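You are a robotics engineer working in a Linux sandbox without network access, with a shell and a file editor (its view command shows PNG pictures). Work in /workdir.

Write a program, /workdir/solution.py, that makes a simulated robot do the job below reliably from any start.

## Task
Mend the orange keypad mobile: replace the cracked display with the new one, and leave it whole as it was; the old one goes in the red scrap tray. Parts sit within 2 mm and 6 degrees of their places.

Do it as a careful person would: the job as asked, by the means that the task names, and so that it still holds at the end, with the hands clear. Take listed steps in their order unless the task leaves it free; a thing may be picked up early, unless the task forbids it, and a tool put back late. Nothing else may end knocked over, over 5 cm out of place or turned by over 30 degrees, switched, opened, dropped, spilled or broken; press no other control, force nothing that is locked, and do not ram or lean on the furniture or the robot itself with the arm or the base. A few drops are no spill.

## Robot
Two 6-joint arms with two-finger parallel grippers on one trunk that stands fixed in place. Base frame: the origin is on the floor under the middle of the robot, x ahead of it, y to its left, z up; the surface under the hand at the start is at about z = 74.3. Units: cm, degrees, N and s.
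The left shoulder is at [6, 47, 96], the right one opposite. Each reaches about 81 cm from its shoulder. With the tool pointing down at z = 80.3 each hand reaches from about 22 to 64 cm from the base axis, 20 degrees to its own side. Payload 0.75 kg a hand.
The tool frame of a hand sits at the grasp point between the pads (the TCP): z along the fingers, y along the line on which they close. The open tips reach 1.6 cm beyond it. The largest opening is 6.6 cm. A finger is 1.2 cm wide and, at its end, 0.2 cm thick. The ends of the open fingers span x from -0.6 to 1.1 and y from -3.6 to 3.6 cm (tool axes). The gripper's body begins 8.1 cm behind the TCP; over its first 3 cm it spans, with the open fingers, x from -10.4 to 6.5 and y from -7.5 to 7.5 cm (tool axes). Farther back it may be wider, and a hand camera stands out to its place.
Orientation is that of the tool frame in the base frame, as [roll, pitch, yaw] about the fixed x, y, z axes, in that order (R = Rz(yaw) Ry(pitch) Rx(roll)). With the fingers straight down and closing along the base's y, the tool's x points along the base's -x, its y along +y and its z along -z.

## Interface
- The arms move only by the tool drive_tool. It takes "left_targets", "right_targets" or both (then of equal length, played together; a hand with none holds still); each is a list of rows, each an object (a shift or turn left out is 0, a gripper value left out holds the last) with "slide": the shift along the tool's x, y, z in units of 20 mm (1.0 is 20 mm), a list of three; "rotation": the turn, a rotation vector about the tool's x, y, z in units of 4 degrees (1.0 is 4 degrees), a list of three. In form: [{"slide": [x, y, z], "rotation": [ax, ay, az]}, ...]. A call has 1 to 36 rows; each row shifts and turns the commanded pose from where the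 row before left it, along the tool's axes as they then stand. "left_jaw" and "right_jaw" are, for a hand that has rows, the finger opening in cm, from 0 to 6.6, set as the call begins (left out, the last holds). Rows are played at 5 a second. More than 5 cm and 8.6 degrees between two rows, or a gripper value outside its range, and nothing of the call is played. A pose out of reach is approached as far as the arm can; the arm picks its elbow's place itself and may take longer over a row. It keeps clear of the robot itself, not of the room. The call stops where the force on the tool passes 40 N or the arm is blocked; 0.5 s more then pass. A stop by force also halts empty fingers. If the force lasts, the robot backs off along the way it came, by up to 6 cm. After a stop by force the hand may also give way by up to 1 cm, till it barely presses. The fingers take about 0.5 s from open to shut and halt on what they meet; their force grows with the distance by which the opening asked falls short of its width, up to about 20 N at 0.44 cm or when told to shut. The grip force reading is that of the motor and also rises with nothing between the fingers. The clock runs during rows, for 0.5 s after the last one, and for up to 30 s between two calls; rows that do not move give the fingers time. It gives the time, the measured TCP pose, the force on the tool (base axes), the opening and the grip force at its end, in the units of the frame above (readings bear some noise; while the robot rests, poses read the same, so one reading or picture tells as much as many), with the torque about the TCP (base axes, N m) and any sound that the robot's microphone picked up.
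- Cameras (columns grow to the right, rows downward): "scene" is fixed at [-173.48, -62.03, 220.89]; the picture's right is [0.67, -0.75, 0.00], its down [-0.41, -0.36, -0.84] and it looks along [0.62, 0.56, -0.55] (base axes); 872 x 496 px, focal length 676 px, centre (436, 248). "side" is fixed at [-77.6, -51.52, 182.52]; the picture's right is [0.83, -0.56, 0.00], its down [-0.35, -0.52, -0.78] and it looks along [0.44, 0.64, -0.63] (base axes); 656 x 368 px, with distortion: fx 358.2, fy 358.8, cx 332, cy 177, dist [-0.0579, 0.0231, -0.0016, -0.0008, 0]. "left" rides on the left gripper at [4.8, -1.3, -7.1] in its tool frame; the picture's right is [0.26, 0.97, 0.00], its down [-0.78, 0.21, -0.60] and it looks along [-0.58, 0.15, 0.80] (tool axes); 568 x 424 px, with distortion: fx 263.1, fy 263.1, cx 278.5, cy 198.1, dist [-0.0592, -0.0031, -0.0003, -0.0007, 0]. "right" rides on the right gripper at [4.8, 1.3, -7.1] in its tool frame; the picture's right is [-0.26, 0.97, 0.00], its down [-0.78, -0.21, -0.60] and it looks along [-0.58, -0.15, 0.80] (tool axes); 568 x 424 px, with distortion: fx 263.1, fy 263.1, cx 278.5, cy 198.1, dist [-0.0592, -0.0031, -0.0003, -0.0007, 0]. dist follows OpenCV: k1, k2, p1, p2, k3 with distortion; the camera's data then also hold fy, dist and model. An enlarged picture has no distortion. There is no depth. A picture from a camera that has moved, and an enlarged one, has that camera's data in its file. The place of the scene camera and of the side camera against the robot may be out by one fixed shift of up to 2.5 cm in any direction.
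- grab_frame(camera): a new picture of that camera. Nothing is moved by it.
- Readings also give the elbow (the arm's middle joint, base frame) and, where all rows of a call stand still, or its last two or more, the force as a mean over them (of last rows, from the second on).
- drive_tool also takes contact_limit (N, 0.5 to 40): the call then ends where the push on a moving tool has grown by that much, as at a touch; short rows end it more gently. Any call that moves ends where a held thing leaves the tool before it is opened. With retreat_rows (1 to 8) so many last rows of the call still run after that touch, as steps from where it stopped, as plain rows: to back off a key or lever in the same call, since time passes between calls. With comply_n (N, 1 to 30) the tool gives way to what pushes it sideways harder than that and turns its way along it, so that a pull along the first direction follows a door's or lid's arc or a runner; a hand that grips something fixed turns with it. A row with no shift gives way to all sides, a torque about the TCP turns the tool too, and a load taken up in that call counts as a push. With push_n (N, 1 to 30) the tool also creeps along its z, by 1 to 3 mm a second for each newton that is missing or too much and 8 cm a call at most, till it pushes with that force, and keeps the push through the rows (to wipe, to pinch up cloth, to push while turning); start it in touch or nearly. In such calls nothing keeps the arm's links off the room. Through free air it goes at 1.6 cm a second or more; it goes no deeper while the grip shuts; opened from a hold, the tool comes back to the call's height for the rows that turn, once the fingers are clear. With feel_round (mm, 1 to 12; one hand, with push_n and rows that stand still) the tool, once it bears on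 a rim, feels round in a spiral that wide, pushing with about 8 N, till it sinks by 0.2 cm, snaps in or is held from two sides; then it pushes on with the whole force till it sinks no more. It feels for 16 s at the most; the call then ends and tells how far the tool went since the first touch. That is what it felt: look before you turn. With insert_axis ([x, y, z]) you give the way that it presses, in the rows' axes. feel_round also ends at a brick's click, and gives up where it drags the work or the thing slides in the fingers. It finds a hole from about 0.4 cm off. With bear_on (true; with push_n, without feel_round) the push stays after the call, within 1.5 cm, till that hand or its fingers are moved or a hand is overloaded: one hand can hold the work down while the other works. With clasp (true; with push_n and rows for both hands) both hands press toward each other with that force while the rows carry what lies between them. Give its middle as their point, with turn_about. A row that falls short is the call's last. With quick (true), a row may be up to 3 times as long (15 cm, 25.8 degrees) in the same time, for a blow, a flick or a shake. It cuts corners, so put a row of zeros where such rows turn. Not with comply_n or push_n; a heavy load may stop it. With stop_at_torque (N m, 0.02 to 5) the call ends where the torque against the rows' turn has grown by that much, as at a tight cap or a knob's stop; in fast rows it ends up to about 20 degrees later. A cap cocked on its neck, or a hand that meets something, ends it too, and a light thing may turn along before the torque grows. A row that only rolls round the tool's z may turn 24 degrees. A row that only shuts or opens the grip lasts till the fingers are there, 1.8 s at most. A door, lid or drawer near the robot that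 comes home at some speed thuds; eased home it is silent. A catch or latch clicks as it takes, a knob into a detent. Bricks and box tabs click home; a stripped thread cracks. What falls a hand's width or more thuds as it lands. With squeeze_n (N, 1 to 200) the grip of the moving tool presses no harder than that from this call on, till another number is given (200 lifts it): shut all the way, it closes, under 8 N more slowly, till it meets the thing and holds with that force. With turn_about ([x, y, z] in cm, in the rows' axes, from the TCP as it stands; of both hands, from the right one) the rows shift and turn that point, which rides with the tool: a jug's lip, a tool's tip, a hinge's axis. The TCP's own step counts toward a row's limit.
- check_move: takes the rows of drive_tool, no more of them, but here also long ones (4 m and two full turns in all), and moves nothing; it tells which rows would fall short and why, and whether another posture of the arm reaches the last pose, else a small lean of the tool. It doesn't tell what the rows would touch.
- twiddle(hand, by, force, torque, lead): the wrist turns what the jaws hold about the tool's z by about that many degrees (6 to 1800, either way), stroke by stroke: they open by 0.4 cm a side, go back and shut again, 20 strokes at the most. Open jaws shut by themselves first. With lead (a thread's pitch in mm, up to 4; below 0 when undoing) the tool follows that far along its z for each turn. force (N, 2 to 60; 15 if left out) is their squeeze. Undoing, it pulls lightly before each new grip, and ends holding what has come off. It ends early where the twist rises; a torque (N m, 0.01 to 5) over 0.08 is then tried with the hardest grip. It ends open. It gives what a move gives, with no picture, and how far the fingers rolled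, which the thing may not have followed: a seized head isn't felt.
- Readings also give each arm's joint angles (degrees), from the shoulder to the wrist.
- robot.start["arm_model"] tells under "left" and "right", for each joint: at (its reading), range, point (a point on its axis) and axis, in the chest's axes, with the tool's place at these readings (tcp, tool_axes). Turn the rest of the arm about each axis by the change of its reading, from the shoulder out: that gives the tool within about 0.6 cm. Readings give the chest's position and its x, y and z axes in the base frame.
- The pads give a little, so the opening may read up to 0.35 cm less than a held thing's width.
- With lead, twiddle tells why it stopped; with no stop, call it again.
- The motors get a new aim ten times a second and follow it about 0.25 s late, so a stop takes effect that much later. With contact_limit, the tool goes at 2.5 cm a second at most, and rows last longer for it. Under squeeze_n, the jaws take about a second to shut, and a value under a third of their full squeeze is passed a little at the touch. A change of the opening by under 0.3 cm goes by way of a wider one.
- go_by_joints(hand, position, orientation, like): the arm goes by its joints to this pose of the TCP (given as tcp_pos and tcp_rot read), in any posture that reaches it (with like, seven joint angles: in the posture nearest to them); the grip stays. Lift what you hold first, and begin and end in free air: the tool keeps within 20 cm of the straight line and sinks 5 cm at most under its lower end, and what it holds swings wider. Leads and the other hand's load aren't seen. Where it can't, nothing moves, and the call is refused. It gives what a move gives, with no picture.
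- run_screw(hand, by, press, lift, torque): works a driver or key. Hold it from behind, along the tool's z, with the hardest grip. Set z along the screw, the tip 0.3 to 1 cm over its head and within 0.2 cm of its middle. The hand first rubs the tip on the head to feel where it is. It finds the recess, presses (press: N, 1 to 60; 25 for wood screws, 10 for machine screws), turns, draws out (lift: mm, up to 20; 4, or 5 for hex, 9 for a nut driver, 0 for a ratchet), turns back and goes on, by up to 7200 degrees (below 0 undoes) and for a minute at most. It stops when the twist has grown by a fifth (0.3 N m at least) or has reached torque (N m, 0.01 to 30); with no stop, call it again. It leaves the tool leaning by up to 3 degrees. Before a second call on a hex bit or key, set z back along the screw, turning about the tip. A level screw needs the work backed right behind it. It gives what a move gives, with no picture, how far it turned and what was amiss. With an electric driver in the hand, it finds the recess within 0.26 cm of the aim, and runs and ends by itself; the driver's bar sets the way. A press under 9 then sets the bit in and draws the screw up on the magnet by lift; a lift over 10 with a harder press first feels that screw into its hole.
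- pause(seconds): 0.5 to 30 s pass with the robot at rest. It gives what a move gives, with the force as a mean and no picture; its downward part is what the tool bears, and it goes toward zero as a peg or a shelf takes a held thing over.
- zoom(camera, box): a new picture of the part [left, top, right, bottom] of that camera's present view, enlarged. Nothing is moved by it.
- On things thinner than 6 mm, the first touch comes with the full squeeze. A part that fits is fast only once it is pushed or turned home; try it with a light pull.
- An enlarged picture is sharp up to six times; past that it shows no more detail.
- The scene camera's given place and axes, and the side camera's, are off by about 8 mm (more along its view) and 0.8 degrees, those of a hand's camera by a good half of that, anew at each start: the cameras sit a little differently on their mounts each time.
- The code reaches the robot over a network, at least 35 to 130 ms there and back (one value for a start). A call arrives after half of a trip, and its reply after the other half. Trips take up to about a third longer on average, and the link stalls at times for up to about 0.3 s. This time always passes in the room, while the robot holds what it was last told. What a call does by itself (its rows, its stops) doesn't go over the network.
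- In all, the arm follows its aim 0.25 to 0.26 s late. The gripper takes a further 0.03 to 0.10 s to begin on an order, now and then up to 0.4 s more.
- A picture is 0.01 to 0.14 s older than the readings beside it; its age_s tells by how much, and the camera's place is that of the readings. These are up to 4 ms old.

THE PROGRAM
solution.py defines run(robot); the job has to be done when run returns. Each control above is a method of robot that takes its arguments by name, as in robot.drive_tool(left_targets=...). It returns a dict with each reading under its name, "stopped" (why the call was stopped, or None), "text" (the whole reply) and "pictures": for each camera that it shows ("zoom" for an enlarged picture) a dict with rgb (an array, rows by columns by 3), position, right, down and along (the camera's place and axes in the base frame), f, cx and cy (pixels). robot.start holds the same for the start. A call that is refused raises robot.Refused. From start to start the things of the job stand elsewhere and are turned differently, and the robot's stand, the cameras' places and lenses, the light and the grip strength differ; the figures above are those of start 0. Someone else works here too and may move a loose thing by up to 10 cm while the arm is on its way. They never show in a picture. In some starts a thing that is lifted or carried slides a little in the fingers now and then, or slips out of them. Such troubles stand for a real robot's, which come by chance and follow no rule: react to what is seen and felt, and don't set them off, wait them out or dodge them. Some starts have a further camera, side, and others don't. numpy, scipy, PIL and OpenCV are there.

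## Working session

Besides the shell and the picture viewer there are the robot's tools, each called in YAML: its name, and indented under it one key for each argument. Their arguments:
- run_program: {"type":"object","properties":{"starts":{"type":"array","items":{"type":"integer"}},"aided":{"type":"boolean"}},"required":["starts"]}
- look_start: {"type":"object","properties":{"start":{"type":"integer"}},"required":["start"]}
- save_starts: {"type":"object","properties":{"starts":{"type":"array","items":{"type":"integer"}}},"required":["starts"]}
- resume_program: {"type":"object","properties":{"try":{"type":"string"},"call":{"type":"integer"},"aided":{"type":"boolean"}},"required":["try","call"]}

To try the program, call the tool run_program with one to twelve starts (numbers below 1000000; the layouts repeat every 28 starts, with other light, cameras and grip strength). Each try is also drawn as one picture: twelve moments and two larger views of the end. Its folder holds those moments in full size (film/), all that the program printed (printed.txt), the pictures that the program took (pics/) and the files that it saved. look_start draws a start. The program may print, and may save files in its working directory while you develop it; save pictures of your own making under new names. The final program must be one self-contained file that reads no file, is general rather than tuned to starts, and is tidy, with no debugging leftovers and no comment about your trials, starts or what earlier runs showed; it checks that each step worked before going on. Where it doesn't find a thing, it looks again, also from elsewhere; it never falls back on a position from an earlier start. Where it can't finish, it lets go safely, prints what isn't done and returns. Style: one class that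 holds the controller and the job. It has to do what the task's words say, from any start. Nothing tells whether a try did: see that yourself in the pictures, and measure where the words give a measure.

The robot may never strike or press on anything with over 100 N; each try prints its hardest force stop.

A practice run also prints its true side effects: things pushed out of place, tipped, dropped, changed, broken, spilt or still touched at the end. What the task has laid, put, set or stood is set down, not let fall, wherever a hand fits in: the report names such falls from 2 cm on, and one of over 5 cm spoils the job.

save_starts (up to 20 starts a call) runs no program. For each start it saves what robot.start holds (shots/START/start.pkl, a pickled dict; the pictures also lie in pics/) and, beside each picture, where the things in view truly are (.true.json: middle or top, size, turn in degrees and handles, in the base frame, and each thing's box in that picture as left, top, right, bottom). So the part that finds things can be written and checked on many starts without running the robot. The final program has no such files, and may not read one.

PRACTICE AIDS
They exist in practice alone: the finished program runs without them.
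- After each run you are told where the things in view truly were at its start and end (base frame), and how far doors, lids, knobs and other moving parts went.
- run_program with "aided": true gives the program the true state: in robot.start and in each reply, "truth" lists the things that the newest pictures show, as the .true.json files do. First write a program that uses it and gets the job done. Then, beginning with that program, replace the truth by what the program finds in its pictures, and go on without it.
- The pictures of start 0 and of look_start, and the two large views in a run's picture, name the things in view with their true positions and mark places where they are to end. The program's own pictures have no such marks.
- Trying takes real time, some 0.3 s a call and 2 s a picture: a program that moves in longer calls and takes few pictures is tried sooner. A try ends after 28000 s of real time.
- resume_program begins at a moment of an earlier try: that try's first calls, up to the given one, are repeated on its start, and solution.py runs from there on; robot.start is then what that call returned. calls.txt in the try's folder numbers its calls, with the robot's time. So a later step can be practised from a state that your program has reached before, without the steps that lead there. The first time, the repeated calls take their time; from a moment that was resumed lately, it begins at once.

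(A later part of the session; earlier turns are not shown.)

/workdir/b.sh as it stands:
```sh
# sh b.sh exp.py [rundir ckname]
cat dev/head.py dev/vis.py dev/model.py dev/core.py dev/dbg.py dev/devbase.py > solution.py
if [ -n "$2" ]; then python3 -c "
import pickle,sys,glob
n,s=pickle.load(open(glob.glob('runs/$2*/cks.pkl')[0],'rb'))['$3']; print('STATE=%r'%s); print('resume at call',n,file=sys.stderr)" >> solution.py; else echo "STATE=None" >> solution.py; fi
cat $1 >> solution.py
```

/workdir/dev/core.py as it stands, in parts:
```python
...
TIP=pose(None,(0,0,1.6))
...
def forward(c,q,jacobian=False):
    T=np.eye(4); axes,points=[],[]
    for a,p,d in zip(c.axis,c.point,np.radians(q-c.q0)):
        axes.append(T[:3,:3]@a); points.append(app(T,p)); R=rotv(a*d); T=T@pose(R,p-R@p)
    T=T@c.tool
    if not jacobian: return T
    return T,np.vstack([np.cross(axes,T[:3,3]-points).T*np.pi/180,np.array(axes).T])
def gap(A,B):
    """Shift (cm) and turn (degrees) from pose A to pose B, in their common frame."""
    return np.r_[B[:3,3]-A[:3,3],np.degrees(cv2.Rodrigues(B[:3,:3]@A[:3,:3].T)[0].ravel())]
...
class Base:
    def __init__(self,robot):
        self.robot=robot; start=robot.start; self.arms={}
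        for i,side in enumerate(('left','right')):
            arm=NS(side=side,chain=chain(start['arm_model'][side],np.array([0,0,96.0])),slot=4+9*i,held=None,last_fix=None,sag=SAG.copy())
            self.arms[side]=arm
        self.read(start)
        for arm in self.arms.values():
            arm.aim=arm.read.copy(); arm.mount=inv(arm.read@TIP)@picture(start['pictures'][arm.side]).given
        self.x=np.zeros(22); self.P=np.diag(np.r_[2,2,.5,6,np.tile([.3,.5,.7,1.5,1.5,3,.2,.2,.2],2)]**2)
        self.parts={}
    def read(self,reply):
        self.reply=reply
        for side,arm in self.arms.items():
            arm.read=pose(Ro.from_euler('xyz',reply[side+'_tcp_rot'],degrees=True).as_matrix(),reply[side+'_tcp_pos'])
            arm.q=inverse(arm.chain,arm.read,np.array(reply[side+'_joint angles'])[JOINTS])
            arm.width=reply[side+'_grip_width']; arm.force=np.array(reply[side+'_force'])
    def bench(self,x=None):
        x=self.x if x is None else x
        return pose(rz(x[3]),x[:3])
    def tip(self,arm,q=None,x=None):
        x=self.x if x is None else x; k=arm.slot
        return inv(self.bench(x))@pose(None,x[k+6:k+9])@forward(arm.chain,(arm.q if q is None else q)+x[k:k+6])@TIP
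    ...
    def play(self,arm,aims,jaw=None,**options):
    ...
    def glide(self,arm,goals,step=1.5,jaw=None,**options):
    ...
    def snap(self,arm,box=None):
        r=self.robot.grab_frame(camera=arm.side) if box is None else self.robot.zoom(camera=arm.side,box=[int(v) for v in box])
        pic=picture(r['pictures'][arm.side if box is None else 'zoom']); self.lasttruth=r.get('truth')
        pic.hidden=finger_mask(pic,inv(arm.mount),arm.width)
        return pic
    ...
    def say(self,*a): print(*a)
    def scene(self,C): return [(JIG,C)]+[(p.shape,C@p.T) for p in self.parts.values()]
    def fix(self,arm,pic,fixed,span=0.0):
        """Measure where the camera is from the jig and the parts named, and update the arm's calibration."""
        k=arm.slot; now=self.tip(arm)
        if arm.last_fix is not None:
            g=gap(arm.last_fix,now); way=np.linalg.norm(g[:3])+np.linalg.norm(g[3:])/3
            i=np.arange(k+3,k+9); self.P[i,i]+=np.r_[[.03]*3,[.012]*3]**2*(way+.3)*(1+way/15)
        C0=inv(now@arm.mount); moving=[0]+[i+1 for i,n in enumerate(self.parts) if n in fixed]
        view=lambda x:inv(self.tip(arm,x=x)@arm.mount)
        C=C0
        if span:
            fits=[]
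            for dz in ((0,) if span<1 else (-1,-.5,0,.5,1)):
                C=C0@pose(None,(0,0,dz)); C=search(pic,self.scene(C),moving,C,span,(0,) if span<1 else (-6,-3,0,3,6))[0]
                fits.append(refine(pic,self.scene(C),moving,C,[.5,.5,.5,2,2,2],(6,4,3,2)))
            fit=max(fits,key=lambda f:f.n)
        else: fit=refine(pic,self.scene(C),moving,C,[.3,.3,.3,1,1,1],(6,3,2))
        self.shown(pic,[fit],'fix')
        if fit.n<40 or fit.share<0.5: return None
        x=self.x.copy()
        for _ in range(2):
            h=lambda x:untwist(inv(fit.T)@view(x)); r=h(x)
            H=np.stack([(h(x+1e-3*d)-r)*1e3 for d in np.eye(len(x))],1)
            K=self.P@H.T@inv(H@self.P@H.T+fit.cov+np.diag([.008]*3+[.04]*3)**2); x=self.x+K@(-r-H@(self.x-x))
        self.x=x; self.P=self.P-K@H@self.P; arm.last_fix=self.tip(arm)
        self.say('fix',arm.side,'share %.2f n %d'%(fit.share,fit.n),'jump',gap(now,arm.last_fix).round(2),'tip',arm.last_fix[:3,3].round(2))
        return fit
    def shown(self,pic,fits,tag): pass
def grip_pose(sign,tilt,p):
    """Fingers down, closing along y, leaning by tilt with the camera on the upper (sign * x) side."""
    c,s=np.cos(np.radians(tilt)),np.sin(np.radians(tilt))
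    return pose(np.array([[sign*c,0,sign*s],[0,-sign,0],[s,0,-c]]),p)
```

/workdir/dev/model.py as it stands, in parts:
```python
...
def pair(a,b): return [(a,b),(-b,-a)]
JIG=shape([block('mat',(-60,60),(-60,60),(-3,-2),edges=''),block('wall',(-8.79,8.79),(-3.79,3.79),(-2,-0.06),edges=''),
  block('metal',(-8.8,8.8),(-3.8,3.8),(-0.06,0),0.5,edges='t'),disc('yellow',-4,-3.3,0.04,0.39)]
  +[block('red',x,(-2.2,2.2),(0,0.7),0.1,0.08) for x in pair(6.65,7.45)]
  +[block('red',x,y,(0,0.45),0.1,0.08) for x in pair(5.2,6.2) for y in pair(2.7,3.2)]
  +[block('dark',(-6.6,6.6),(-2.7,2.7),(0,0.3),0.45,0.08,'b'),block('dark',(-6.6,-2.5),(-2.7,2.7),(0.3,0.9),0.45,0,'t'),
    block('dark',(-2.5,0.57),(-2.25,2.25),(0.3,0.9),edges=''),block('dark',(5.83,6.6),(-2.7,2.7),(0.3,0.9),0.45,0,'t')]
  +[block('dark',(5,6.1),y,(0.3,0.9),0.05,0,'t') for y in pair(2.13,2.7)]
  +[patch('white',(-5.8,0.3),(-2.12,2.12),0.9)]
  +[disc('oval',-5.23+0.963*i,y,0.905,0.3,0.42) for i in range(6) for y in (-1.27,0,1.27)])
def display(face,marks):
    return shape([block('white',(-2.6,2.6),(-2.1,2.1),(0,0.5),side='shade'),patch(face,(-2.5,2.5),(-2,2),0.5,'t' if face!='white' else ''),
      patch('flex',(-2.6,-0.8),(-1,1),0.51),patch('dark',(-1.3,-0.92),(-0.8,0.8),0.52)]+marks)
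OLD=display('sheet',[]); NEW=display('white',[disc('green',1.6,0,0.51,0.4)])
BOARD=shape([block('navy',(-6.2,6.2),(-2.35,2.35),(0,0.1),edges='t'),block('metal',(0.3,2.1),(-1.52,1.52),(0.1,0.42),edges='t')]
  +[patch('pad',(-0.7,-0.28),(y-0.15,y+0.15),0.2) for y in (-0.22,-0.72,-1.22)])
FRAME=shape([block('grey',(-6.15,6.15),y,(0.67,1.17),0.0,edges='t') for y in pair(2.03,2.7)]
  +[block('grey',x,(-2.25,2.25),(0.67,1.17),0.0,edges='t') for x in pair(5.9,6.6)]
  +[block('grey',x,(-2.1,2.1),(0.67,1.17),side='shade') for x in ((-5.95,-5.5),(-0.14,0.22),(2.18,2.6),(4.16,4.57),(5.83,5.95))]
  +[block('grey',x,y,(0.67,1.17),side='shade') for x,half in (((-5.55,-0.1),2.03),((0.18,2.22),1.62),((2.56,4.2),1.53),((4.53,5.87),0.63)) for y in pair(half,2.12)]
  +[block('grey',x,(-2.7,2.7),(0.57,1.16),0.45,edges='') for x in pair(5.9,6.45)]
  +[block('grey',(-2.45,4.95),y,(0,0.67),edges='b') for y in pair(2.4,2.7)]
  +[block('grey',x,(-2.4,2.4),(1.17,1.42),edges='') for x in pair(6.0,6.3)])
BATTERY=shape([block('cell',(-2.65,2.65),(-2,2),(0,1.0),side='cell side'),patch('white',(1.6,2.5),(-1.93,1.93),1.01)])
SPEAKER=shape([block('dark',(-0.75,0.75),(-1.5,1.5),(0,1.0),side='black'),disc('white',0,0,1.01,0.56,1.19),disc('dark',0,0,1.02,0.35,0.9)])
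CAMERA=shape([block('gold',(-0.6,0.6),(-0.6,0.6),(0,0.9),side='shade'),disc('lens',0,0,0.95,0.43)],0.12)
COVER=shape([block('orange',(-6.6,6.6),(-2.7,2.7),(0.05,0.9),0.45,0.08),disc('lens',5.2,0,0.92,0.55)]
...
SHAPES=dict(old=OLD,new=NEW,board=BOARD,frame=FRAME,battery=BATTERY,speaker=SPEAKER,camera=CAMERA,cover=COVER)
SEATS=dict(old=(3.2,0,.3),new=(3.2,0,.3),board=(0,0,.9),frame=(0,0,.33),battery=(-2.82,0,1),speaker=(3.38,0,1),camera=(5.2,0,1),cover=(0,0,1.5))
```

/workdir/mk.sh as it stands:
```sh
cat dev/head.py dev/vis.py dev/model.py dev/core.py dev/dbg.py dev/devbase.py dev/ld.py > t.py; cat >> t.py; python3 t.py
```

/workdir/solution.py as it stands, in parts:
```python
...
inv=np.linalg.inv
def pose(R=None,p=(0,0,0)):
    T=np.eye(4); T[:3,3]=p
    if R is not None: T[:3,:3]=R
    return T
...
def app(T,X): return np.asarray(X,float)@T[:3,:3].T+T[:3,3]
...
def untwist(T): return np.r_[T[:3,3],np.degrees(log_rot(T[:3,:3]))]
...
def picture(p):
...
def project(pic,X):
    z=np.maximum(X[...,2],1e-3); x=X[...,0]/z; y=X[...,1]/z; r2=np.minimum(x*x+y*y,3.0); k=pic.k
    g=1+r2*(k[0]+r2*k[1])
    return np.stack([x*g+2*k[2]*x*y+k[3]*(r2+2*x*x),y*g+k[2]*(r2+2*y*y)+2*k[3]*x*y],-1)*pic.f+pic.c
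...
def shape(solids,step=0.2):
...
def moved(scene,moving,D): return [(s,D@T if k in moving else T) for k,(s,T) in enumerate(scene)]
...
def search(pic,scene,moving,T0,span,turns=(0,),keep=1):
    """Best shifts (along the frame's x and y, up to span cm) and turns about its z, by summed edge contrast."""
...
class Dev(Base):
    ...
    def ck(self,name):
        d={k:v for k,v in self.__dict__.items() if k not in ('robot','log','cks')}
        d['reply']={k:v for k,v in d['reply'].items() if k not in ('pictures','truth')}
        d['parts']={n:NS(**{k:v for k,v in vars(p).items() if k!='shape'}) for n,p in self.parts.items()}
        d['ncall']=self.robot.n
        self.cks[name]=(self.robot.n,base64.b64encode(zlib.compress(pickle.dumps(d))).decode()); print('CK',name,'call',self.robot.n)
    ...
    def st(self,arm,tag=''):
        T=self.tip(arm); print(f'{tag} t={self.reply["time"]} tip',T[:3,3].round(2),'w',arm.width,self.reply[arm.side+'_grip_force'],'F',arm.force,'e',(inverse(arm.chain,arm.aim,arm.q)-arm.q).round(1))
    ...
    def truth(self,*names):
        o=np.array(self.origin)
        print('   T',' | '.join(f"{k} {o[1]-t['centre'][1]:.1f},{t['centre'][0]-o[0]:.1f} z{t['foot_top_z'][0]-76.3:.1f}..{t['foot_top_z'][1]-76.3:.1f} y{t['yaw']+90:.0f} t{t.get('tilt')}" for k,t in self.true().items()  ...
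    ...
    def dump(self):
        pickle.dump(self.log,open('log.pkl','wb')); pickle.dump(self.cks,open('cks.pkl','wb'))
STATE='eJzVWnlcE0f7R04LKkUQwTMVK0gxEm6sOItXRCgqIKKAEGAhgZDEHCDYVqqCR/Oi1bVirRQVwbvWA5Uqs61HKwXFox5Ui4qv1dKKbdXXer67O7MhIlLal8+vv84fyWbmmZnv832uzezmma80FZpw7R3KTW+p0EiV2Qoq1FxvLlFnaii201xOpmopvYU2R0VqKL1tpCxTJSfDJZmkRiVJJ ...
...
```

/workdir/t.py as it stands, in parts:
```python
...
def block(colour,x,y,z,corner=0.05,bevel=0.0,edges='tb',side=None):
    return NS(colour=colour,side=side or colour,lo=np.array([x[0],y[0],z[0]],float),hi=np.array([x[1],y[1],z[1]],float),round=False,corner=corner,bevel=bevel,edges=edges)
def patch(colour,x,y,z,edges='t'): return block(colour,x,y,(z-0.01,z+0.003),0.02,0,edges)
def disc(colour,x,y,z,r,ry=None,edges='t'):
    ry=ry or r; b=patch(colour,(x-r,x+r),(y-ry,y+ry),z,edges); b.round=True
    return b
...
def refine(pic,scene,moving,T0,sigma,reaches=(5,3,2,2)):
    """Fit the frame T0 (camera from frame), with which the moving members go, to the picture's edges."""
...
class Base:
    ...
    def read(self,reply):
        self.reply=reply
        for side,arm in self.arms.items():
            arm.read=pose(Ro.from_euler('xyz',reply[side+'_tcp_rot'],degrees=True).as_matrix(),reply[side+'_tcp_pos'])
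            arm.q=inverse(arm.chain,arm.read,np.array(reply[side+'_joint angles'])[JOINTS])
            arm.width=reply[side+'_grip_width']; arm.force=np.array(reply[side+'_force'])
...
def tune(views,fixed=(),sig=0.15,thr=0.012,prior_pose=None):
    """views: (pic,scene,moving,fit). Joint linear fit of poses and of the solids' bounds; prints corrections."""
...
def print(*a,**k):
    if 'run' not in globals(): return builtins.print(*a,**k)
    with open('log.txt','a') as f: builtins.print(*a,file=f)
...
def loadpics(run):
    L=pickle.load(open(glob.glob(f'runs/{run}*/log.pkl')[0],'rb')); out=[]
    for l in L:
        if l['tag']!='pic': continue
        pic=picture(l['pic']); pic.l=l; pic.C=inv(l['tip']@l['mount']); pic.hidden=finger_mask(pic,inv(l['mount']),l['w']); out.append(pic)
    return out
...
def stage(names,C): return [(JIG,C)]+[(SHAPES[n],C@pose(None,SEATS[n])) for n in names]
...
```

View /workdir/m.png

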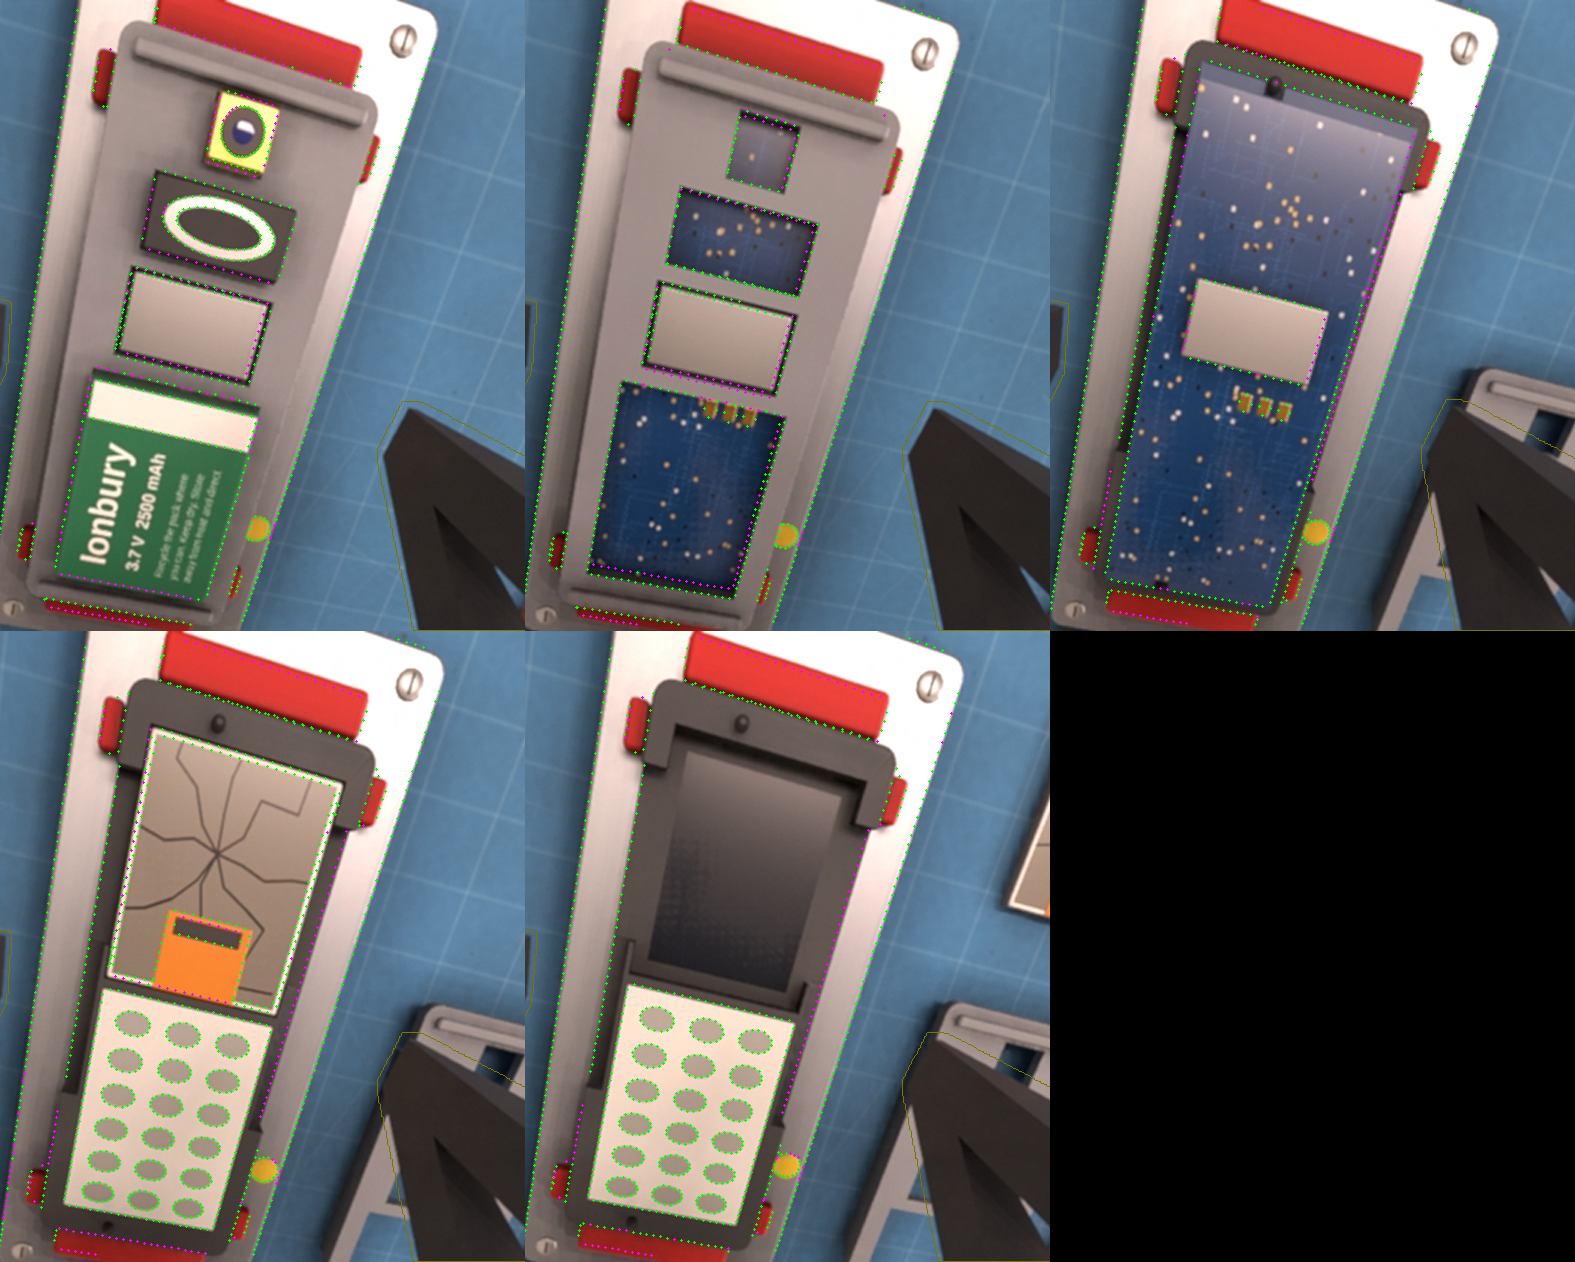

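```bash
cd /workdir && python3 - <<'E'
s=open('dev/model.py').read()
s=s.replace("pair(6.65,7.45)","pair(6.63,7.55)")
s=s.replace("(-2.2,2.2),(0,0.7),0.1,0.08)","(-2.2,2.2),(0,0.7),0.1,0.08,'t')").replace("(0,0.45),0.1,0.08)","(0,0.45),0.1,0.08,'t')")
s=s.replace("(0,0.3),0.45,0.08,'b')","(0.06,0.3),0.45,0.08,'b')")
s=s.replace("patch('white',(-5.8,0.3),(-2.12,2.12),0.9)","patch('white',(-5.73,0.3),(-2.12,2.12),0.9)").replace("-5.23+0.963*i","-5.18+0.958*i").replace("(-1.27,0,1.27)","(-1.26,0,1.26)")
s=s.replace("block('white',(-2.6,2.6),(-2.1,2.1),(0,0.5),side='shade'),patch(face,(-2.5,2.5),(-2,2),0.5,","block('white',(-2.6,2.6),(-2.1,2.1),(0,0.54),edges='t',side='shade'),patch(face,(-2.49,2.49),(-1.99,1.99),0.55,")
s=s.replace("patch('flex',(-2.6,-0.8),(-1,1),0.51),patch('dark',(-1.3,-0.92),(-0.8,0.8),0.52)","patch('flex',(-2.6,-0.8),(-1,1),0.56),patch('dark',(-1.28,-0.93),(-0.78,0.78),0.6)").replace("disc('green',1.6,0,0.51","disc('green',1.6,0,0.56")
s=s.replace("block('metal',(0.3,2.1),(-1.52,1.52),(0.1,0.42)","block('metal',(0.31,2.11),(-1.54,1.54),(0.1,0.42)").replace("(y-0.15,y+0.15),0.2) for y in (-0.22,-0.72,-1.22)","(y-0.14,y+0.14),0.14) for y in (-0.2,-0.7,-1.2)")
s=s.replace("(0.67,1.17),side='shade')","(0.67,1.17),edges='t',side='shade')")
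s=s.replace("((-5.95,-5.5),(-0.14,0.22),(2.18,2.6),(4.16,4.57),(5.83,5.95))","((-5.95,-5.53),(-0.15,0.23),(2.21,2.6),(4.17,4.57),(5.83,5.95))").replace("(0.18,2.22),1.62","(0.18,2.25),1.64")
s=s.replace("patch('white',(1.6,2.5),(-1.93,1.93),1.01)","patch('white',(1.63,2.52),(-1.92,1.92),1.06)").replace("block('cell',(-2.65,2.65),(-2,2),(0,1.0)","block('cell',(-2.66,2.66),(-2,2),(0,1.05)")
s=s.replace("(-1.5,1.5),(0,1.0),side='black'),disc('white',0,0,1.01,0.56,1.19),disc('dark',0,0,1.02,0.35,0.9)","(-1.5,1.5),(0,1.03),side='black'),disc('white',0,0,1.05,0.555,1.18),disc('dark',0,0,1.06,0.35,0.89)")
s=s.replace("(-0.6,0.6),(0,0.9),side='shade'),disc('lens',0,0,0.95,0.43)","(-0.6,0.6),(0,0.95),side='shade'),disc('lens',0,0,1.0,0.42)")
open('dev/model.py','w').write(s)
E
cat > dev/t1.py <<'E'
P=loadpics('017_start0')
views=[]; ims=[]; sh=[]
for first,names in ((0,'board frame battery speaker camera'),(34,'board frame'),(52,'board'),(70,'old'),(88,'')):
    names=names.split()
    for i in range(first,first+10):
        pic=P[i]; sc=stage(names,pic.C); mv=list(range(len(sc)))
        f=refine(pic,sc,mv,pic.C,[.3]*3+[1]*3,(5,3,2,2)); views.append((pic,stage(names,f.T),mv,f)); sh.append(f.share)
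for s in range(8):
    Q=loadpics(f'016_start{s}')
    for i,names in ((3,'frame cover'),(4,'frame cover'),(6,'board frame battery speaker camera'),(7,'board frame battery speaker camera')):
        names=names.split(); pic=Q[i]; sc=stage(names,pic.C); mv=list(range(len(sc)))
        if i==3: continue
        f=refine(pic,sc,mv,pic.C,[.3]*3+[1]*3,(5,3,2,2)); views.append((pic,stage(names,f.T),mv,f)); sh.append(f.share)
print(np.round(sh,2))
tune(views,fixed=[(JIG,2,range(6))],thr=.02)
E
sh mk.sh < dev/t1.py | grep -v "oval\|stripe" | grep '>\|\[\|\]'
```

```text
[0.88 0.83 0.82 0.81 0.84 0.75 0.84 0.89 0.86 0.8  0.87 0.94 0.91 0.89 0.87 0.87 0.92 0.89 0.87 0.9  0.83 0.87 0.83 0.8  0.75 0.61 0.81 0.84 0.82 0.84 0.93 0.93 0.95 0.87 0.91 0.89 0.92 0.91 0.93
 0.89 0.96 0.96 0.96 0.88 0.99 0.93 0.92 0.94 0.94 0.9  0.86 0.83 0.8  0.92 0.9  0.88 0.97 0.88 0.83 0.88 0.86 0.83 0.97 0.85 0.82 0.93 0.84 0.82 0.97 0.78 0.77 0.87 0.91 0.88]
median |res| 0.195 -> 0.128
OLD 0 white 703 x:-2.60 2.60 y:-2.10 2.10 z:0.00? 0.54>0.56
OLD 1 sheet 619 x:-2.49 2.49 y:-1.99 1.99 z:0.54? 0.55>0.59
OLD 2 flex 246 x:-2.60>-2.66 -0.80 y:-1.00 1.00 z:0.55? 0.56
OLD 3 dark 124 x:-1.28 -0.93 y:-0.78 0.78 z:0.59? 0.60>0.65
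FRAME 0 grey 309 x:-6.15? 6.15? y:2.03 2.70 z:0.67? 1.17>1.08
FRAME 1 grey 445 x:-6.15? 6.15? y:-2.70 -2.03 z:0.67? 1.17>1.11
FRAME 2 grey 629 x:5.90>5.84 6.60 y:-2.25? 2.25? z:0.67? 1.17>1.14
FRAME 3 grey 451 x:-6.60 -5.90? y:-2.25? 2.25? z:0.67? 1.17>1.13
FRAME 4 grey 140 x:-5.95? -5.53>-5.55 y:-2.10? 2.10? z:0.67? 1.17>1.12
FRAME 5 grey 904 x:-0.15 0.23>0.25 y:-2.10? 2.10? z:0.67? 1.17
FRAME 6 grey 411 x:2.21>2.24 2.60 y:-2.10? 2.10? z:0.67? 1.17>1.14
FRAME 7 grey 298 x:4.17 4.57 y:-2.10? 2.10? z:0.67? 1.17>1.15
FRAME 9 grey 212 x:-5.55? -0.10? y:2.03 2.12>2.09 z:0.67? 1.17>1.08
FRAME 10 grey 249 x:-5.55? -0.10? y:-2.12>-2.03 -2.03 z:0.67? 1.17>1.14
FRAME 11 grey 215 x:0.18? 2.25? y:1.64 2.12? z:0.67? 1.17>1.13
FRAME 12 grey 256 x:0.18? 2.25? y:-2.12? -1.64 z:0.67? 1.17>1.15
FRAME 13 grey 74 x:2.56? 4.20? y:1.53 2.12? z:0.67? 1.17>1.15
FRAME 15 grey 83 x:4.53? 5.87? y:0.63 2.12? z:0.67? 1.17>1.15
FRAME 16 grey 71 x:4.53? 5.87? y:-2.12? -0.63 z:0.67? 1.17>1.14
BOARD 0 navy 1056 x:-6.20>-6.23 6.20 y:-2.35 2.35 z:0.00? 0.10>0.14
BOARD 1 metal 1351 x:0.31>0.38 2.11 y:-1.54 1.54 z:0.10? 0.42>0.46
BATTERY 0 cell 1157 x:-2.66>-2.71 2.66>2.71 y:-2.00 2.00 z:0.00? 1.05>0.87
BATTERY 1 white 1150 x:1.63 2.52 y:-1.92 1.92 z:1.05? 1.06>1.10
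SPEAKER 0 dark 915 x:-0.75>-0.77 0.75>0.78 y:-1.50 1.50>1.54 z:0.00? 1.03>0.99
SPEAKER 1 white 1015 x:-0.56 0.56 y:-1.18 1.18 z:1.04? 1.05>1.09
SPEAKER 2 dark 740 x:-0.35 0.35 y:-0.89 0.89 z:1.05? 1.06>1.12
CAMERA 0 gold 540 x:-0.60 0.60 y:-0.60 0.60 z:0.00? 0.95>0.99
CAMERA 1 lens 662 x:-0.42 0.42 y:-0.42 0.42 z:0.99? 1.00>1.05
COVER 0 orange 1113 x:-6.60>-6.53 6.60>6.54 y:-2.70>-2.65 2.70>2.68 z:0.05? 0.90>0.99
COVER 1 lens 142 x:4.65>4.60 5.75>5.71 y:-0.55 0.55 z:0.91? 0.92?
JIG 4 red 1657 x:6.63 7.55>7.59 y:-2.20 2.20 z:0.00? 0.70>0.66
JIG 5 red 940 x:-7.55>-7.58 -6.63? y:-2.20 2.20 z:0.00? 0.70
JIG 6 red 301 x:5.20 6.20>6.18 y:2.70>2.74 3.20 z:0.00? 0.45>0.47
JIG 7 red 295 x:5.20 6.20 y:-3.20>-3.18 -2.70? z:0.00? 0.45>0.50
JIG 9 red 219 x:-6.20>-6.17 -5.20>-5.17 y:-3.20 -2.70? z:0.00? 0.45>0.52
JIG 10 dark 1740 x:-6.60? 6.60? y:-2.70 2.70 z:0.06>0.22 0.30?
JIG 11 dark 900 x:-6.60 -2.50>-2.46 y:-2.70 2.70 z:0.30? 0.90
JIG 13 dark 693 x:5.83>5.80 6.60 y:-2.70 2.70 z:0.30? 0.90>0.85
JIG 14 dark 131 x:5.00 6.10? y:2.13>2.10 2.70 z:0.30? 0.90
JIG 15 dark 180 x:5.00 6.10? y:-2.70 -2.13>-2.10 z:0.30? 0.90>0.86
JIG 16 white 1625 x:-5.73 0.30 y:-2.12 2.12 z:0.89? 0.90>0.93
```

```bash
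cd /workdir && python3 - <<'E'
s=open('dev/model.py').read()
s=s.replace("pair(6.63,7.55)","pair(6.63,7.59)").replace("(0.06,0.3),0.45,0.08,'b')","(0.12,0.3),0.45,0.08,'b')")
s=s.replace("1.17)","1.15)").replace("(0.57,1.16)","(0.57,1.14)").replace("(1.17,1.42)","(1.15,1.42)")
s=s.replace("block('grey',(-6.15,6.15),y,(0.67,1.15),0.0,edges='t') for y in pair(2.03,2.7)","block('grey',(-6.15,6.15),y,(0.67,1.13),0.0,edges='t') for y in pair(2.1,2.7)")
s=s.replace("block('metal',(0.31,2.11)","block('metal',(0.33,2.11)")
s=s.replace("disc('white',0,0,1.05,0.555,1.18),disc('dark',0,0,1.06","disc('white',0,0,1.07,0.555,1.18),disc('dark',0,0,1.08").replace("(-1.92,1.92),1.06)","(-1.92,1.92),1.08)")
s=s.replace("(0,0.95),side='shade'),disc('lens',0,0,1.0,","(0,0.97),side='shade'),disc('lens',0,0,1.02,")
s+='''GRIPS=dict(old=(0,.2,4.2),new=(0,.2,4.2),board=(1.2,.28,3.08),frame=(0,.6,5.4),battery=(0,.72,4),speaker=(0,.72,3),camera=(0,.72,1.2),cover=(0,.4,5.4))
'''
open('dev/model.py','w').write(s)
s=open('dev/core.py').read()
s=s.replace("arm.mount=inv(arm.read@TIP)@picture(start['pictures'][arm.side]).given","pic=picture(start['pictures'][arm.side]); arm.mount=inv(arm.read@TIP)@pic.given; arm.lens=NS(f=pic.f,c=pic.c,k=pic.k,size=pic.size)")
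s=s.replace("arm.force=np.array(reply[side+'_force'])\n","arm.force=np.array(reply[side+'_force'])\n            if arm.held: self.parts[arm.held].T=self.tip(arm)@arm.grasp\n")
s=s.replace("""    def shown(self,pic,fits,tag): pass
""","""    def shown(self,pic,fits,tag): pass
    def view(self,arm): return inv(self.tip(arm)@arm.mount)
    def closeup(self,arm,points,margin=14):
        uv=project(arm.lens,app(self.view(arm),points)); size=arm.lens.size
        lo,hi=np.clip(uv.min(0)-margin,0,size),np.clip(uv.max(0)+margin,0,size)
        half=np.minimum(max((hi-lo)/size/2)*size,size/2); half=np.maximum(half,size/8)
        mid=np.clip((lo+hi)/2,half,size-half)
        return self.snap(arm,np.r_[mid-half,mid+half])
    def corners(self,name,T=None,pad=0.0):
        p=self.parts[name]; lo,hi=p.shape.lo.min(0)-[pad,pad,0],p.shape.hi.max(0)+[pad,pad,0]
        return app(p.T if T is None else T,[(x,y,z) for x in (lo[0],hi[0]) for y in (lo[1],hi[1]) for z in (lo[2],hi[2])])
    def measure(self,arm,pic,name,sigma,span=0.0,turns=(0,),reaches=(6,4,2)):
        part=self.parts[name]; C=self.view(arm); k=[1+list(self.parts).index(name)]; scene=self.scene(C); T0=T=C@part.T
        if span: T=search(pic,scene,k,T0,span,turns)[0]
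        fit=refine(pic,moved(scene,k,T@inv(T0)),k,T,sigma,reaches); fit.pose=inv(C)@fit.T
        self.shown(pic,[fit],name); self.say('   see',name,'share %.2f n %d'%(fit.share,fit.n),'at',untwist(fit.pose).round(2),'jump',untwist(inv(part.T)@fit.pose).round(2))
        return fit
    def seated(self): return [n for n,p in self.parts.items() if p.state=='seated']
""")
s=s.replace("self.x=x; self.P=self.P-K@H@self.P; arm.last_fix=self.tip(arm)\n","self.x=x; self.P=self.P-K@H@self.P; arm.last_fix=self.tip(arm)\n        if arm.held: self.parts[arm.held].T=self.tip(arm)@arm.grasp\n")
open('dev/core.py','w').write(s)
E
cat > dev/x.py <<'E'
def goto(S,arm,G,tol=.1,tries=3,step=.6,**k):
    for _ in range(tries):
        S.glide(arm,[G],step,**k); g=gap(S.tip(arm),G)
        if np.abs(g[:3]).max()<tol and abs(g[5])<.5: break
def up(dz,dx=0,dy=0): return pose(None,(dx,dy,dz))
def hold_pose(name): x,z,w=GRIPS[name]; return grip_pose(1,15,(x,0,z))
def relax(S,L,jaw=None,rows=3,**k): S.play(L,[forward(L.chain,L.q+L.sag)]*rows,jaw,**k)
def inhand(S,L,pic=None,span=0):
    n=L.held; pic=pic or S.closeup(L,S.corners(n))
    f=S.measure(L,pic,n,[.15,.05,.1,1,3,1],span); L.grasp=inv(S.tip(L))@f.pose; S.parts[n].T=f.pose
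    print('   grasp off nominal',untwist(hold_pose(n)@L.grasp).round(2)); return f
def pick(S,L,name,**k):
    part=S.parts[name]; w=GRIPS[name][2]; H=hold_pose(name)
    S.glide(L,[up(2)@part.T@H],jaw=min(w+1.2,6.6))
    pic=S.closeup(L,S.corners(name,pad=.5))
    if part.state=='seated': S.fix(L,pic,S.seated(),.3)
    f=S.measure(L,pic,name,[.5,.5,.2,.5,.5,5],.6 if part.state!='seated' else 0,(-4,0,4)); part.T=f.pose
    goto(S,L,part.T@H); relax(S,L,0,5,**k); S.st(L,'shut')
    L.held=name; L.grasp=inv(S.tip(L))@part.T; part.state='held'
    S.glide(L,[up(1.2)@S.tip(L)],.3); inhand(S,L,span=.2)
def carry(S,L,T,**k): S.glide(L,[t@inv(L.grasp) for t in T],**k)
def seat(n): return pose(None,SEATS[n])
def off(S,n): return untwist(inv(seat(n))@S.parts[n].T).round(2)
def check(S,L,tag='',span=0):
    n=L.held; pic=S.closeup(L,np.vstack([S.corners(n),[(x+SEATS[n][0],y,0) for x in (-3,3) for y in (-3.8,3.8)]]))
    S.fix(L,pic,S.seated(),span); inhand(S,L,pic); print('CHECK',tag,off(S,n),'F',L.force,'w',L.width); S.truth(n,'frame')
def let_go(S,L):
    n=L.held; relax(S,L,min(GRIPS[n][2]+1,6.6)); L.held=None; S.parts[n].state='loose'
    S.glide(L,[up(2)@S.tip(L)],.5)
def restore(S,seated,**loose):
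    S.parts={n:NS(shape=SHAPES[n],T=seat(n),state='seated') for n in seated}
    for n,(x,y) in loose.items(): S.parts[n]=NS(shape=SHAPES[n],T=pose(None,(x,y,-2)),state='loose')
    for a in S.arms.values():
        a.lens=NS(f=np.array([263.1,263.1]),c=np.array([278.,197.6]),k=np.array([-0.0592,-0.0031,-0.0003,-0.0007,0]),size=np.array([568,424]))
E
sed -i 's#^cat \$1 >> solution.py#cat dev/x.py $1 >> solution.py#' b.sh
cat > dev/e13.py <<'E'
def run(robot):
    S=Dev(robot,STATE); L=S.arms['left']
    restore(S,[],cover=(-1.8,-16.9),battery=(8.5,-16.9),speaker=(-10.9,-1.9),camera=(-11,3.2),frame=(-5,-9.4),board=(-5.1,8.2),old=(7,-9.6))
    try:
        n='old'
        S.glide(L,[grip_pose(1,15,(3,0,4))]); S.fix(L,S.snap(L),[],.3)
        S.glide(L,[grip_pose(1,15,(7,-9.6,3))]); pick(S,L,n)
        carry(S,L,[up(2.5)@S.parts[n].T,up(1.2)@seat(n)]); check(S,L,'hover',.3); S.ck('hover')
        for dx,dy in ((.12,0),(0,.12),(-.15,-.15)):
            print('=== straight',dx,dy)
            goto(S,L,up(.85,dx,dy)@seat(n)@inv(L.grasp),.06,4,.3); print('above',off(S,n))
            for dz in (.4,0,-.5):
                carry(S,L,[up(dz,dx,dy)@seat(n)],step=.2); print('  cmd',dz,off(S,n),L.force)
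            check(S,L,'pressed'); S.glide(L,[up(1.2)@S.tip(L)],.3)
        for dx,dy in ((.15,.1),(-.1,-.15)):
            print('=== feel',dx,dy)
            goto(S,L,up(.75,dx,dy)@seat(n)@inv(L.grasp),.06,4,.3); print('above',off(S,n))
            S.play(L,[L.aim]*3,push_n=5,feel_round=3,insert_axis=list(S.tip(L)[:3,:3].T@[0,0,-1.])); print(S.reply['text'][-300:]); S.st(L); check(S,L,'felt')
            L.aim=L.read.copy() if False else L.aim
            S.glide(L,[up(1.2)@S.tip(L)],.3); S.st(L,'up')
    finally: S.dump()
E
sh b.sh dev/e13.py 017 empty
```

```text
resume at call 208
```

resume_program:
  try: "017_start0"
  call: 208
  aided: true

```text
start 0: the program crashed; ended at 190 s after 0 calls; force stops 0; side effects: none; picture: runs/018_start0/film.png
truly, at the start (base frame, cm): new display middle [51.1, -11.9, 75.1], turned -89.0 degrees; front shell middle [45.0, 4.0, 76.9], turned -90.0 degrees; grey middle frame middle [45.0, 4.0, 77.3], turned -90.0 degrees; orange back cover middle [45.0, 4.0, 78.2], turned -90.0 degrees; red scrap tray top [38.8, -16.1, 74.7], turned 89.0 degrees; red scrap tray middle [38.8, -16.1, 75.5], turned 89.0 degrees; white spray pump middle [28.5, -34.3, 78.7], turned -90.0 degrees; yellow cloth middle [46.0, -37.5, 75.5]; phone repair leaflet middle [71.2, -4.8, 87.3], turned -91.0 degrees
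truly, at the end (base frame, cm): new display middle [51.1, -11.9, 75.1], turned -89.0 degrees; blue main board middle [45.0, 4.0, 77.4], turned -90.0 degrees; green phone battery middle [34.4, -0.3, 74.8], turned -89.0 degrees; black speaker box middle [45.0, 0.6, 77.8], turned -90.0 degrees; camera module middle [45.0, -1.2, 77.8], turned -90.0 degrees; front shell middle [45.0, 4.0, 76.9], turned -90.0 degrees; grey middle frame middle [45.0, 4.0, 77.3], turned -90.0 degrees; orange back cover middle [28.1, 5.8, 74.7], turned -90.0 degrees; red scrap tray top [38.8, -16.1, 74.7], turned 89.0 degrees; white spray pump middle [28.5, -34.3, 78.7], turned -90.0 degrees; phone repair leaflet middle [71.2, -4.8, 87.3], turned -91.0 degrees; red scrap tray middle [38.8, -16.1, 75.5], turned 89.0 degrees; yellow cloth middle [46.0, -37.5, 75.5]; white tray middle [67.8, -48.0, 75.5], turned -90.0 degrees
Traceback (most recent call last):
  File "solution.py", line 551, in run
    S=Dev(robot,STATE); L=S.arms['left']
  File "solution.py", line 480, in __init__
    for n,p in self.parts.items(): p.shape=SHAPES[n]
                                           ~~~~~~^^^
KeyError: 'shell'
```

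```bash
cd /workdir && wc -l runs/017_start0/calls.txt runs/018_start0/calls.txt; head -3 runs/017_start0/calls.txt | cut -c1-200; sed -n '20,45p' runs/017_start0/calls.txt | cut -c1-150; tail -3 runs/017_start0/calls.txt | cut -c1-150; echo; ls runs/018_start0; tail -3 runs/018_start0/calls.txt | cut -c1-150; diff <(cut -c1-60 runs/017_start0/calls.txt) <(cut -c1-60 runs/018_start0/calls.txt) | head -20
```

```text
 208 runs/017_start0/calls.txt
 208 runs/018_start0/calls.txt
 416 total
1 3.5 s go_by_joints
2 5.4 s go_by_joints
3 6.7 s drive_tool
20 25.1 s drive_tool
21 26.7 s drive_tool
22 28.7 s drive_tool
23 32.9 s drive_tool
24 33.0 s grab_frame
25 33.2 s zoom
26 34.0 s drive_tool
27 34.0 s grab_frame
28 34.3 s zoom
29 35.7 s drive_tool
30 35.7 s grab_frame
31 36.0 s zoom
32 37.6 s drive_tool
33 37.6 s grab_frame
34 37.9 s zoom
35 39.7 s drive_tool
36 39.7 s grab_frame
37 39.9 s zoom
38 42.0 s drive_tool
39 42.1 s grab_frame
40 42.3 s zoom
41 44.2 s drive_tool
42 44.3 s grab_frame
43 45.8 s drive_tool
44 47.3 s drive_tool
45 47.4 s grab_frame
206 191.8 s drive_tool
207 191.8 s grab_frame
208 192.1 s zoom

calls.txt
film
film.png
pics
printed.txt
solution.py
206 190.0 s drive_tool
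207 190.1 s grab_frame
208 190.3 s zoom
38,208c38,208
< 38 42.0 s drive_tool
< 39 42.1 s grab_frame
< 40 42.3 s zoom
< 41 44.2 s drive_tool
< 42 44.3 s grab_frame
< 43 45.8 s drive_tool
< 44 47.3 s drive_tool
< 45 47.4 s grab_frame
< 46 47.5 s zoom
< 47 49.5 s drive_tool
< 48 49.5 s grab_frame
< 49 53.8 s drive_tool
< 50 55.2 s drive_tool
< 51 56.3 s drive_tool
< 52 56.5 s grab_frame
< 53 58.1 s drive_tool
< 54 58.1 s grab_frame
< 55 58.2 s zoom
< 56 59.6 s drive_tool
```

```bash
cd /workdir && paste <(sed -n '33,62p' runs/017_start0/calls.txt | cut -c1-40) <(sed -n '33,62p' runs/018_start0/calls.txt | cut -c1-100); cat runs/018_start0/printed.txt | head; ls runs/018_start0/pics | wc -l;  ls runs/017_start0/pics | head -8
```

```text
33 37.6 s grab_frame	33 37.6 s grab_frame
34 37.9 s zoom	34 37.9 s zoom
35 39.7 s drive_tool	35 39.7 s drive_tool
36 39.7 s grab_frame	36 39.7 s grab_frame
37 39.9 s zoom	37 39.9 s zoom
38 42.0 s drive_tool	38 41.9 s drive_tool
39 42.1 s grab_frame	39 42.0 s grab_frame
40 42.3 s zoom	40 42.1 s zoom
41 44.2 s drive_tool	41 44.1 s drive_tool
42 44.3 s grab_frame	42 44.1 s grab_frame
43 45.8 s drive_tool	43 45.6 s drive_tool
44 47.3 s drive_tool	44 47.2 s drive_tool
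45 47.4 s grab_frame	45 47.2 s grab_frame
46 47.5 s zoom	46 47.3 s zoom
47 49.5 s drive_tool	47 49.3 s drive_tool
48 49.5 s grab_frame	48 49.4 s grab_frame
49 53.8 s drive_tool	49 53.1 s drive_tool
50 55.2 s drive_tool	50 54.4 s drive_tool
51 56.3 s drive_tool	51 55.6 s drive_tool
52 56.5 s grab_frame	52 55.7 s grab_frame
53 58.1 s drive_tool	53 57.3 s drive_tool
54 58.1 s grab_frame	54 57.4 s grab_frame
55 58.2 s zoom	55 57.4 s zoom
56 59.6 s drive_tool	56 58.8 s drive_tool
57 59.6 s zoom	57 58.9 s zoom
58 63.1 s drive_tool	58 62.1 s drive_tool
59 63.3 s grab_frame	59 62.3 s grab_frame
60 64.8 s drive_tool	60 63.8 s drive_tool
61 65.5 s drive_tool	61 64.5 s drive_tool
62 66.4 s drive_tool	62 65.3 s drive_tool
Traceback (most recent call last):
  File "solution.py", line 551, in run
    S=Dev(robot,STATE); L=S.arms['left']
  File "solution.py", line 480, in __init__
    for n,p in self.parts.items(): p.shape=SHAPES[n]
                                           ~~~~~~^^^
2
031_zoom.json
031_zoom.png
033_left.json
033_left.png
034_zoom.json
034_zoom.png
036_left.json
036_left.png
```

```bash
cd /workdir && sed -i 's/for n,p in self.parts.items(): p.shape=SHAPES\[n\]/for n,p in self.parts.items(): p.shape=SHAPES.get(n)/' dev/devbase.py && cat > dev/e13.py <<'E'
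def run(robot):
    S=Dev(robot,STATE); L=S.arms['left']
    restore(S,'board frame battery speaker camera'.split(),cover=(-1.8,-16.9))
    try:
        n='battery'
        S.glide(L,[grip_pose(1,15,(1,0,4))]); S.fix(L,S.snap(L),S.seated(),.3)
        pick(S,L,n); check(S,L,'hover',.3)
        for dx,dy in ((.12,0),(0,.12),(-.15,-.15)):
            print('=== straight',dx,dy)
            goto(S,L,up(.75,dx,dy)@seat(n)@inv(L.grasp),.06,4,.3); print('above',off(S,n))
            for dz in (.4,0,-.5):
                carry(S,L,[up(dz,dx,dy)@seat(n)],step=.2); print('  cmd',dz,off(S,n),L.force)
            check(S,L,'pressed'); S.glide(L,[up(1.0)@S.tip(L)],.3)
        for dx,dy in ((.15,.1),(-.1,-.15)):
            print('=== feel',dx,dy)
            goto(S,L,up(.65,dx,dy)@seat(n)@inv(L.grasp),.06,4,.3); print('above',off(S,n))
            S.play(L,[L.aim]*3,push_n=5,feel_round=3,insert_axis=list(S.tip(L)[:3,:3].T@[0,0,-1.])); S.st(L); check(S,L,'felt')
            S.glide(L,[up(1.0)@S.tip(L)],.3); S.st(L,'up')
    finally: S.dump()
E
sh b.sh dev/e13.py 016_start0 small
```

```text
resume at call 25
```

resume_program:
  try: "016_start0"
  call: 25
  aided: true

```text
start 0: the program ran to its end; ended at 104 s after 44 calls; force stops 0; side effects: ph battery is still touched; picture: runs/019_start0/film.png
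truly, at the start (base frame, cm): new display middle [51.1, -11.9, 75.1], turned -89.0 degrees; front shell middle [45.0, 4.0, 76.9], turned -90.0 degrees; grey middle frame middle [45.0, 4.0, 77.3], turned -90.0 degrees; orange back cover middle [45.0, 4.0, 78.2], turned -90.0 degrees; red scrap tray top [38.8, -16.1, 74.7], turned 89.0 degrees; red scrap tray middle [38.8, -16.1, 75.5], turned 89.0 degrees; white spray pump middle [28.5, -34.3, 78.7], turned -90.0 degrees; yellow cloth middle [46.0, -37.5, 75.5]; phone repair leaflet middle [71.2, -4.8, 87.3], turned -91.0 degrees
truly, at the end (base frame, cm): new display middle [51.1, -11.9, 75.1], turned -89.0 degrees; blue main board middle [45.0, 4.0, 77.4], turned -90.0 degrees; green phone battery middle [45.9, 6.6, 80.3], turned -93.0 degrees; black speaker box middle [45.0, 0.6, 77.8], turned -90.0 degrees; camera module middle [44.9, -1.2, 77.8], turned -90.0 degrees; front shell middle [45.0, 4.0, 76.9], turned -90.0 degrees; grey middle frame middle [45.0, 4.0, 77.3], turned -90.0 degrees; orange back cover middle [28.1, 5.8, 74.7], turned -90.0 degrees; red scrap tray top [38.8, -16.1, 74.7], turned 89.0 degrees; white spray pump middle [28.5, -34.3, 78.7], turned -90.0 degrees; red scrap tray middle [38.8, -16.1, 75.5], turned 89.0 degrees; yellow cloth middle [46.0, -37.5, 75.5]; phone repair leaflet middle [71.2, -4.8, 87.3], turned -91.0 degrees; white tray middle [67.8, -48.0, 75.5], turned -90.0 degrees
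```

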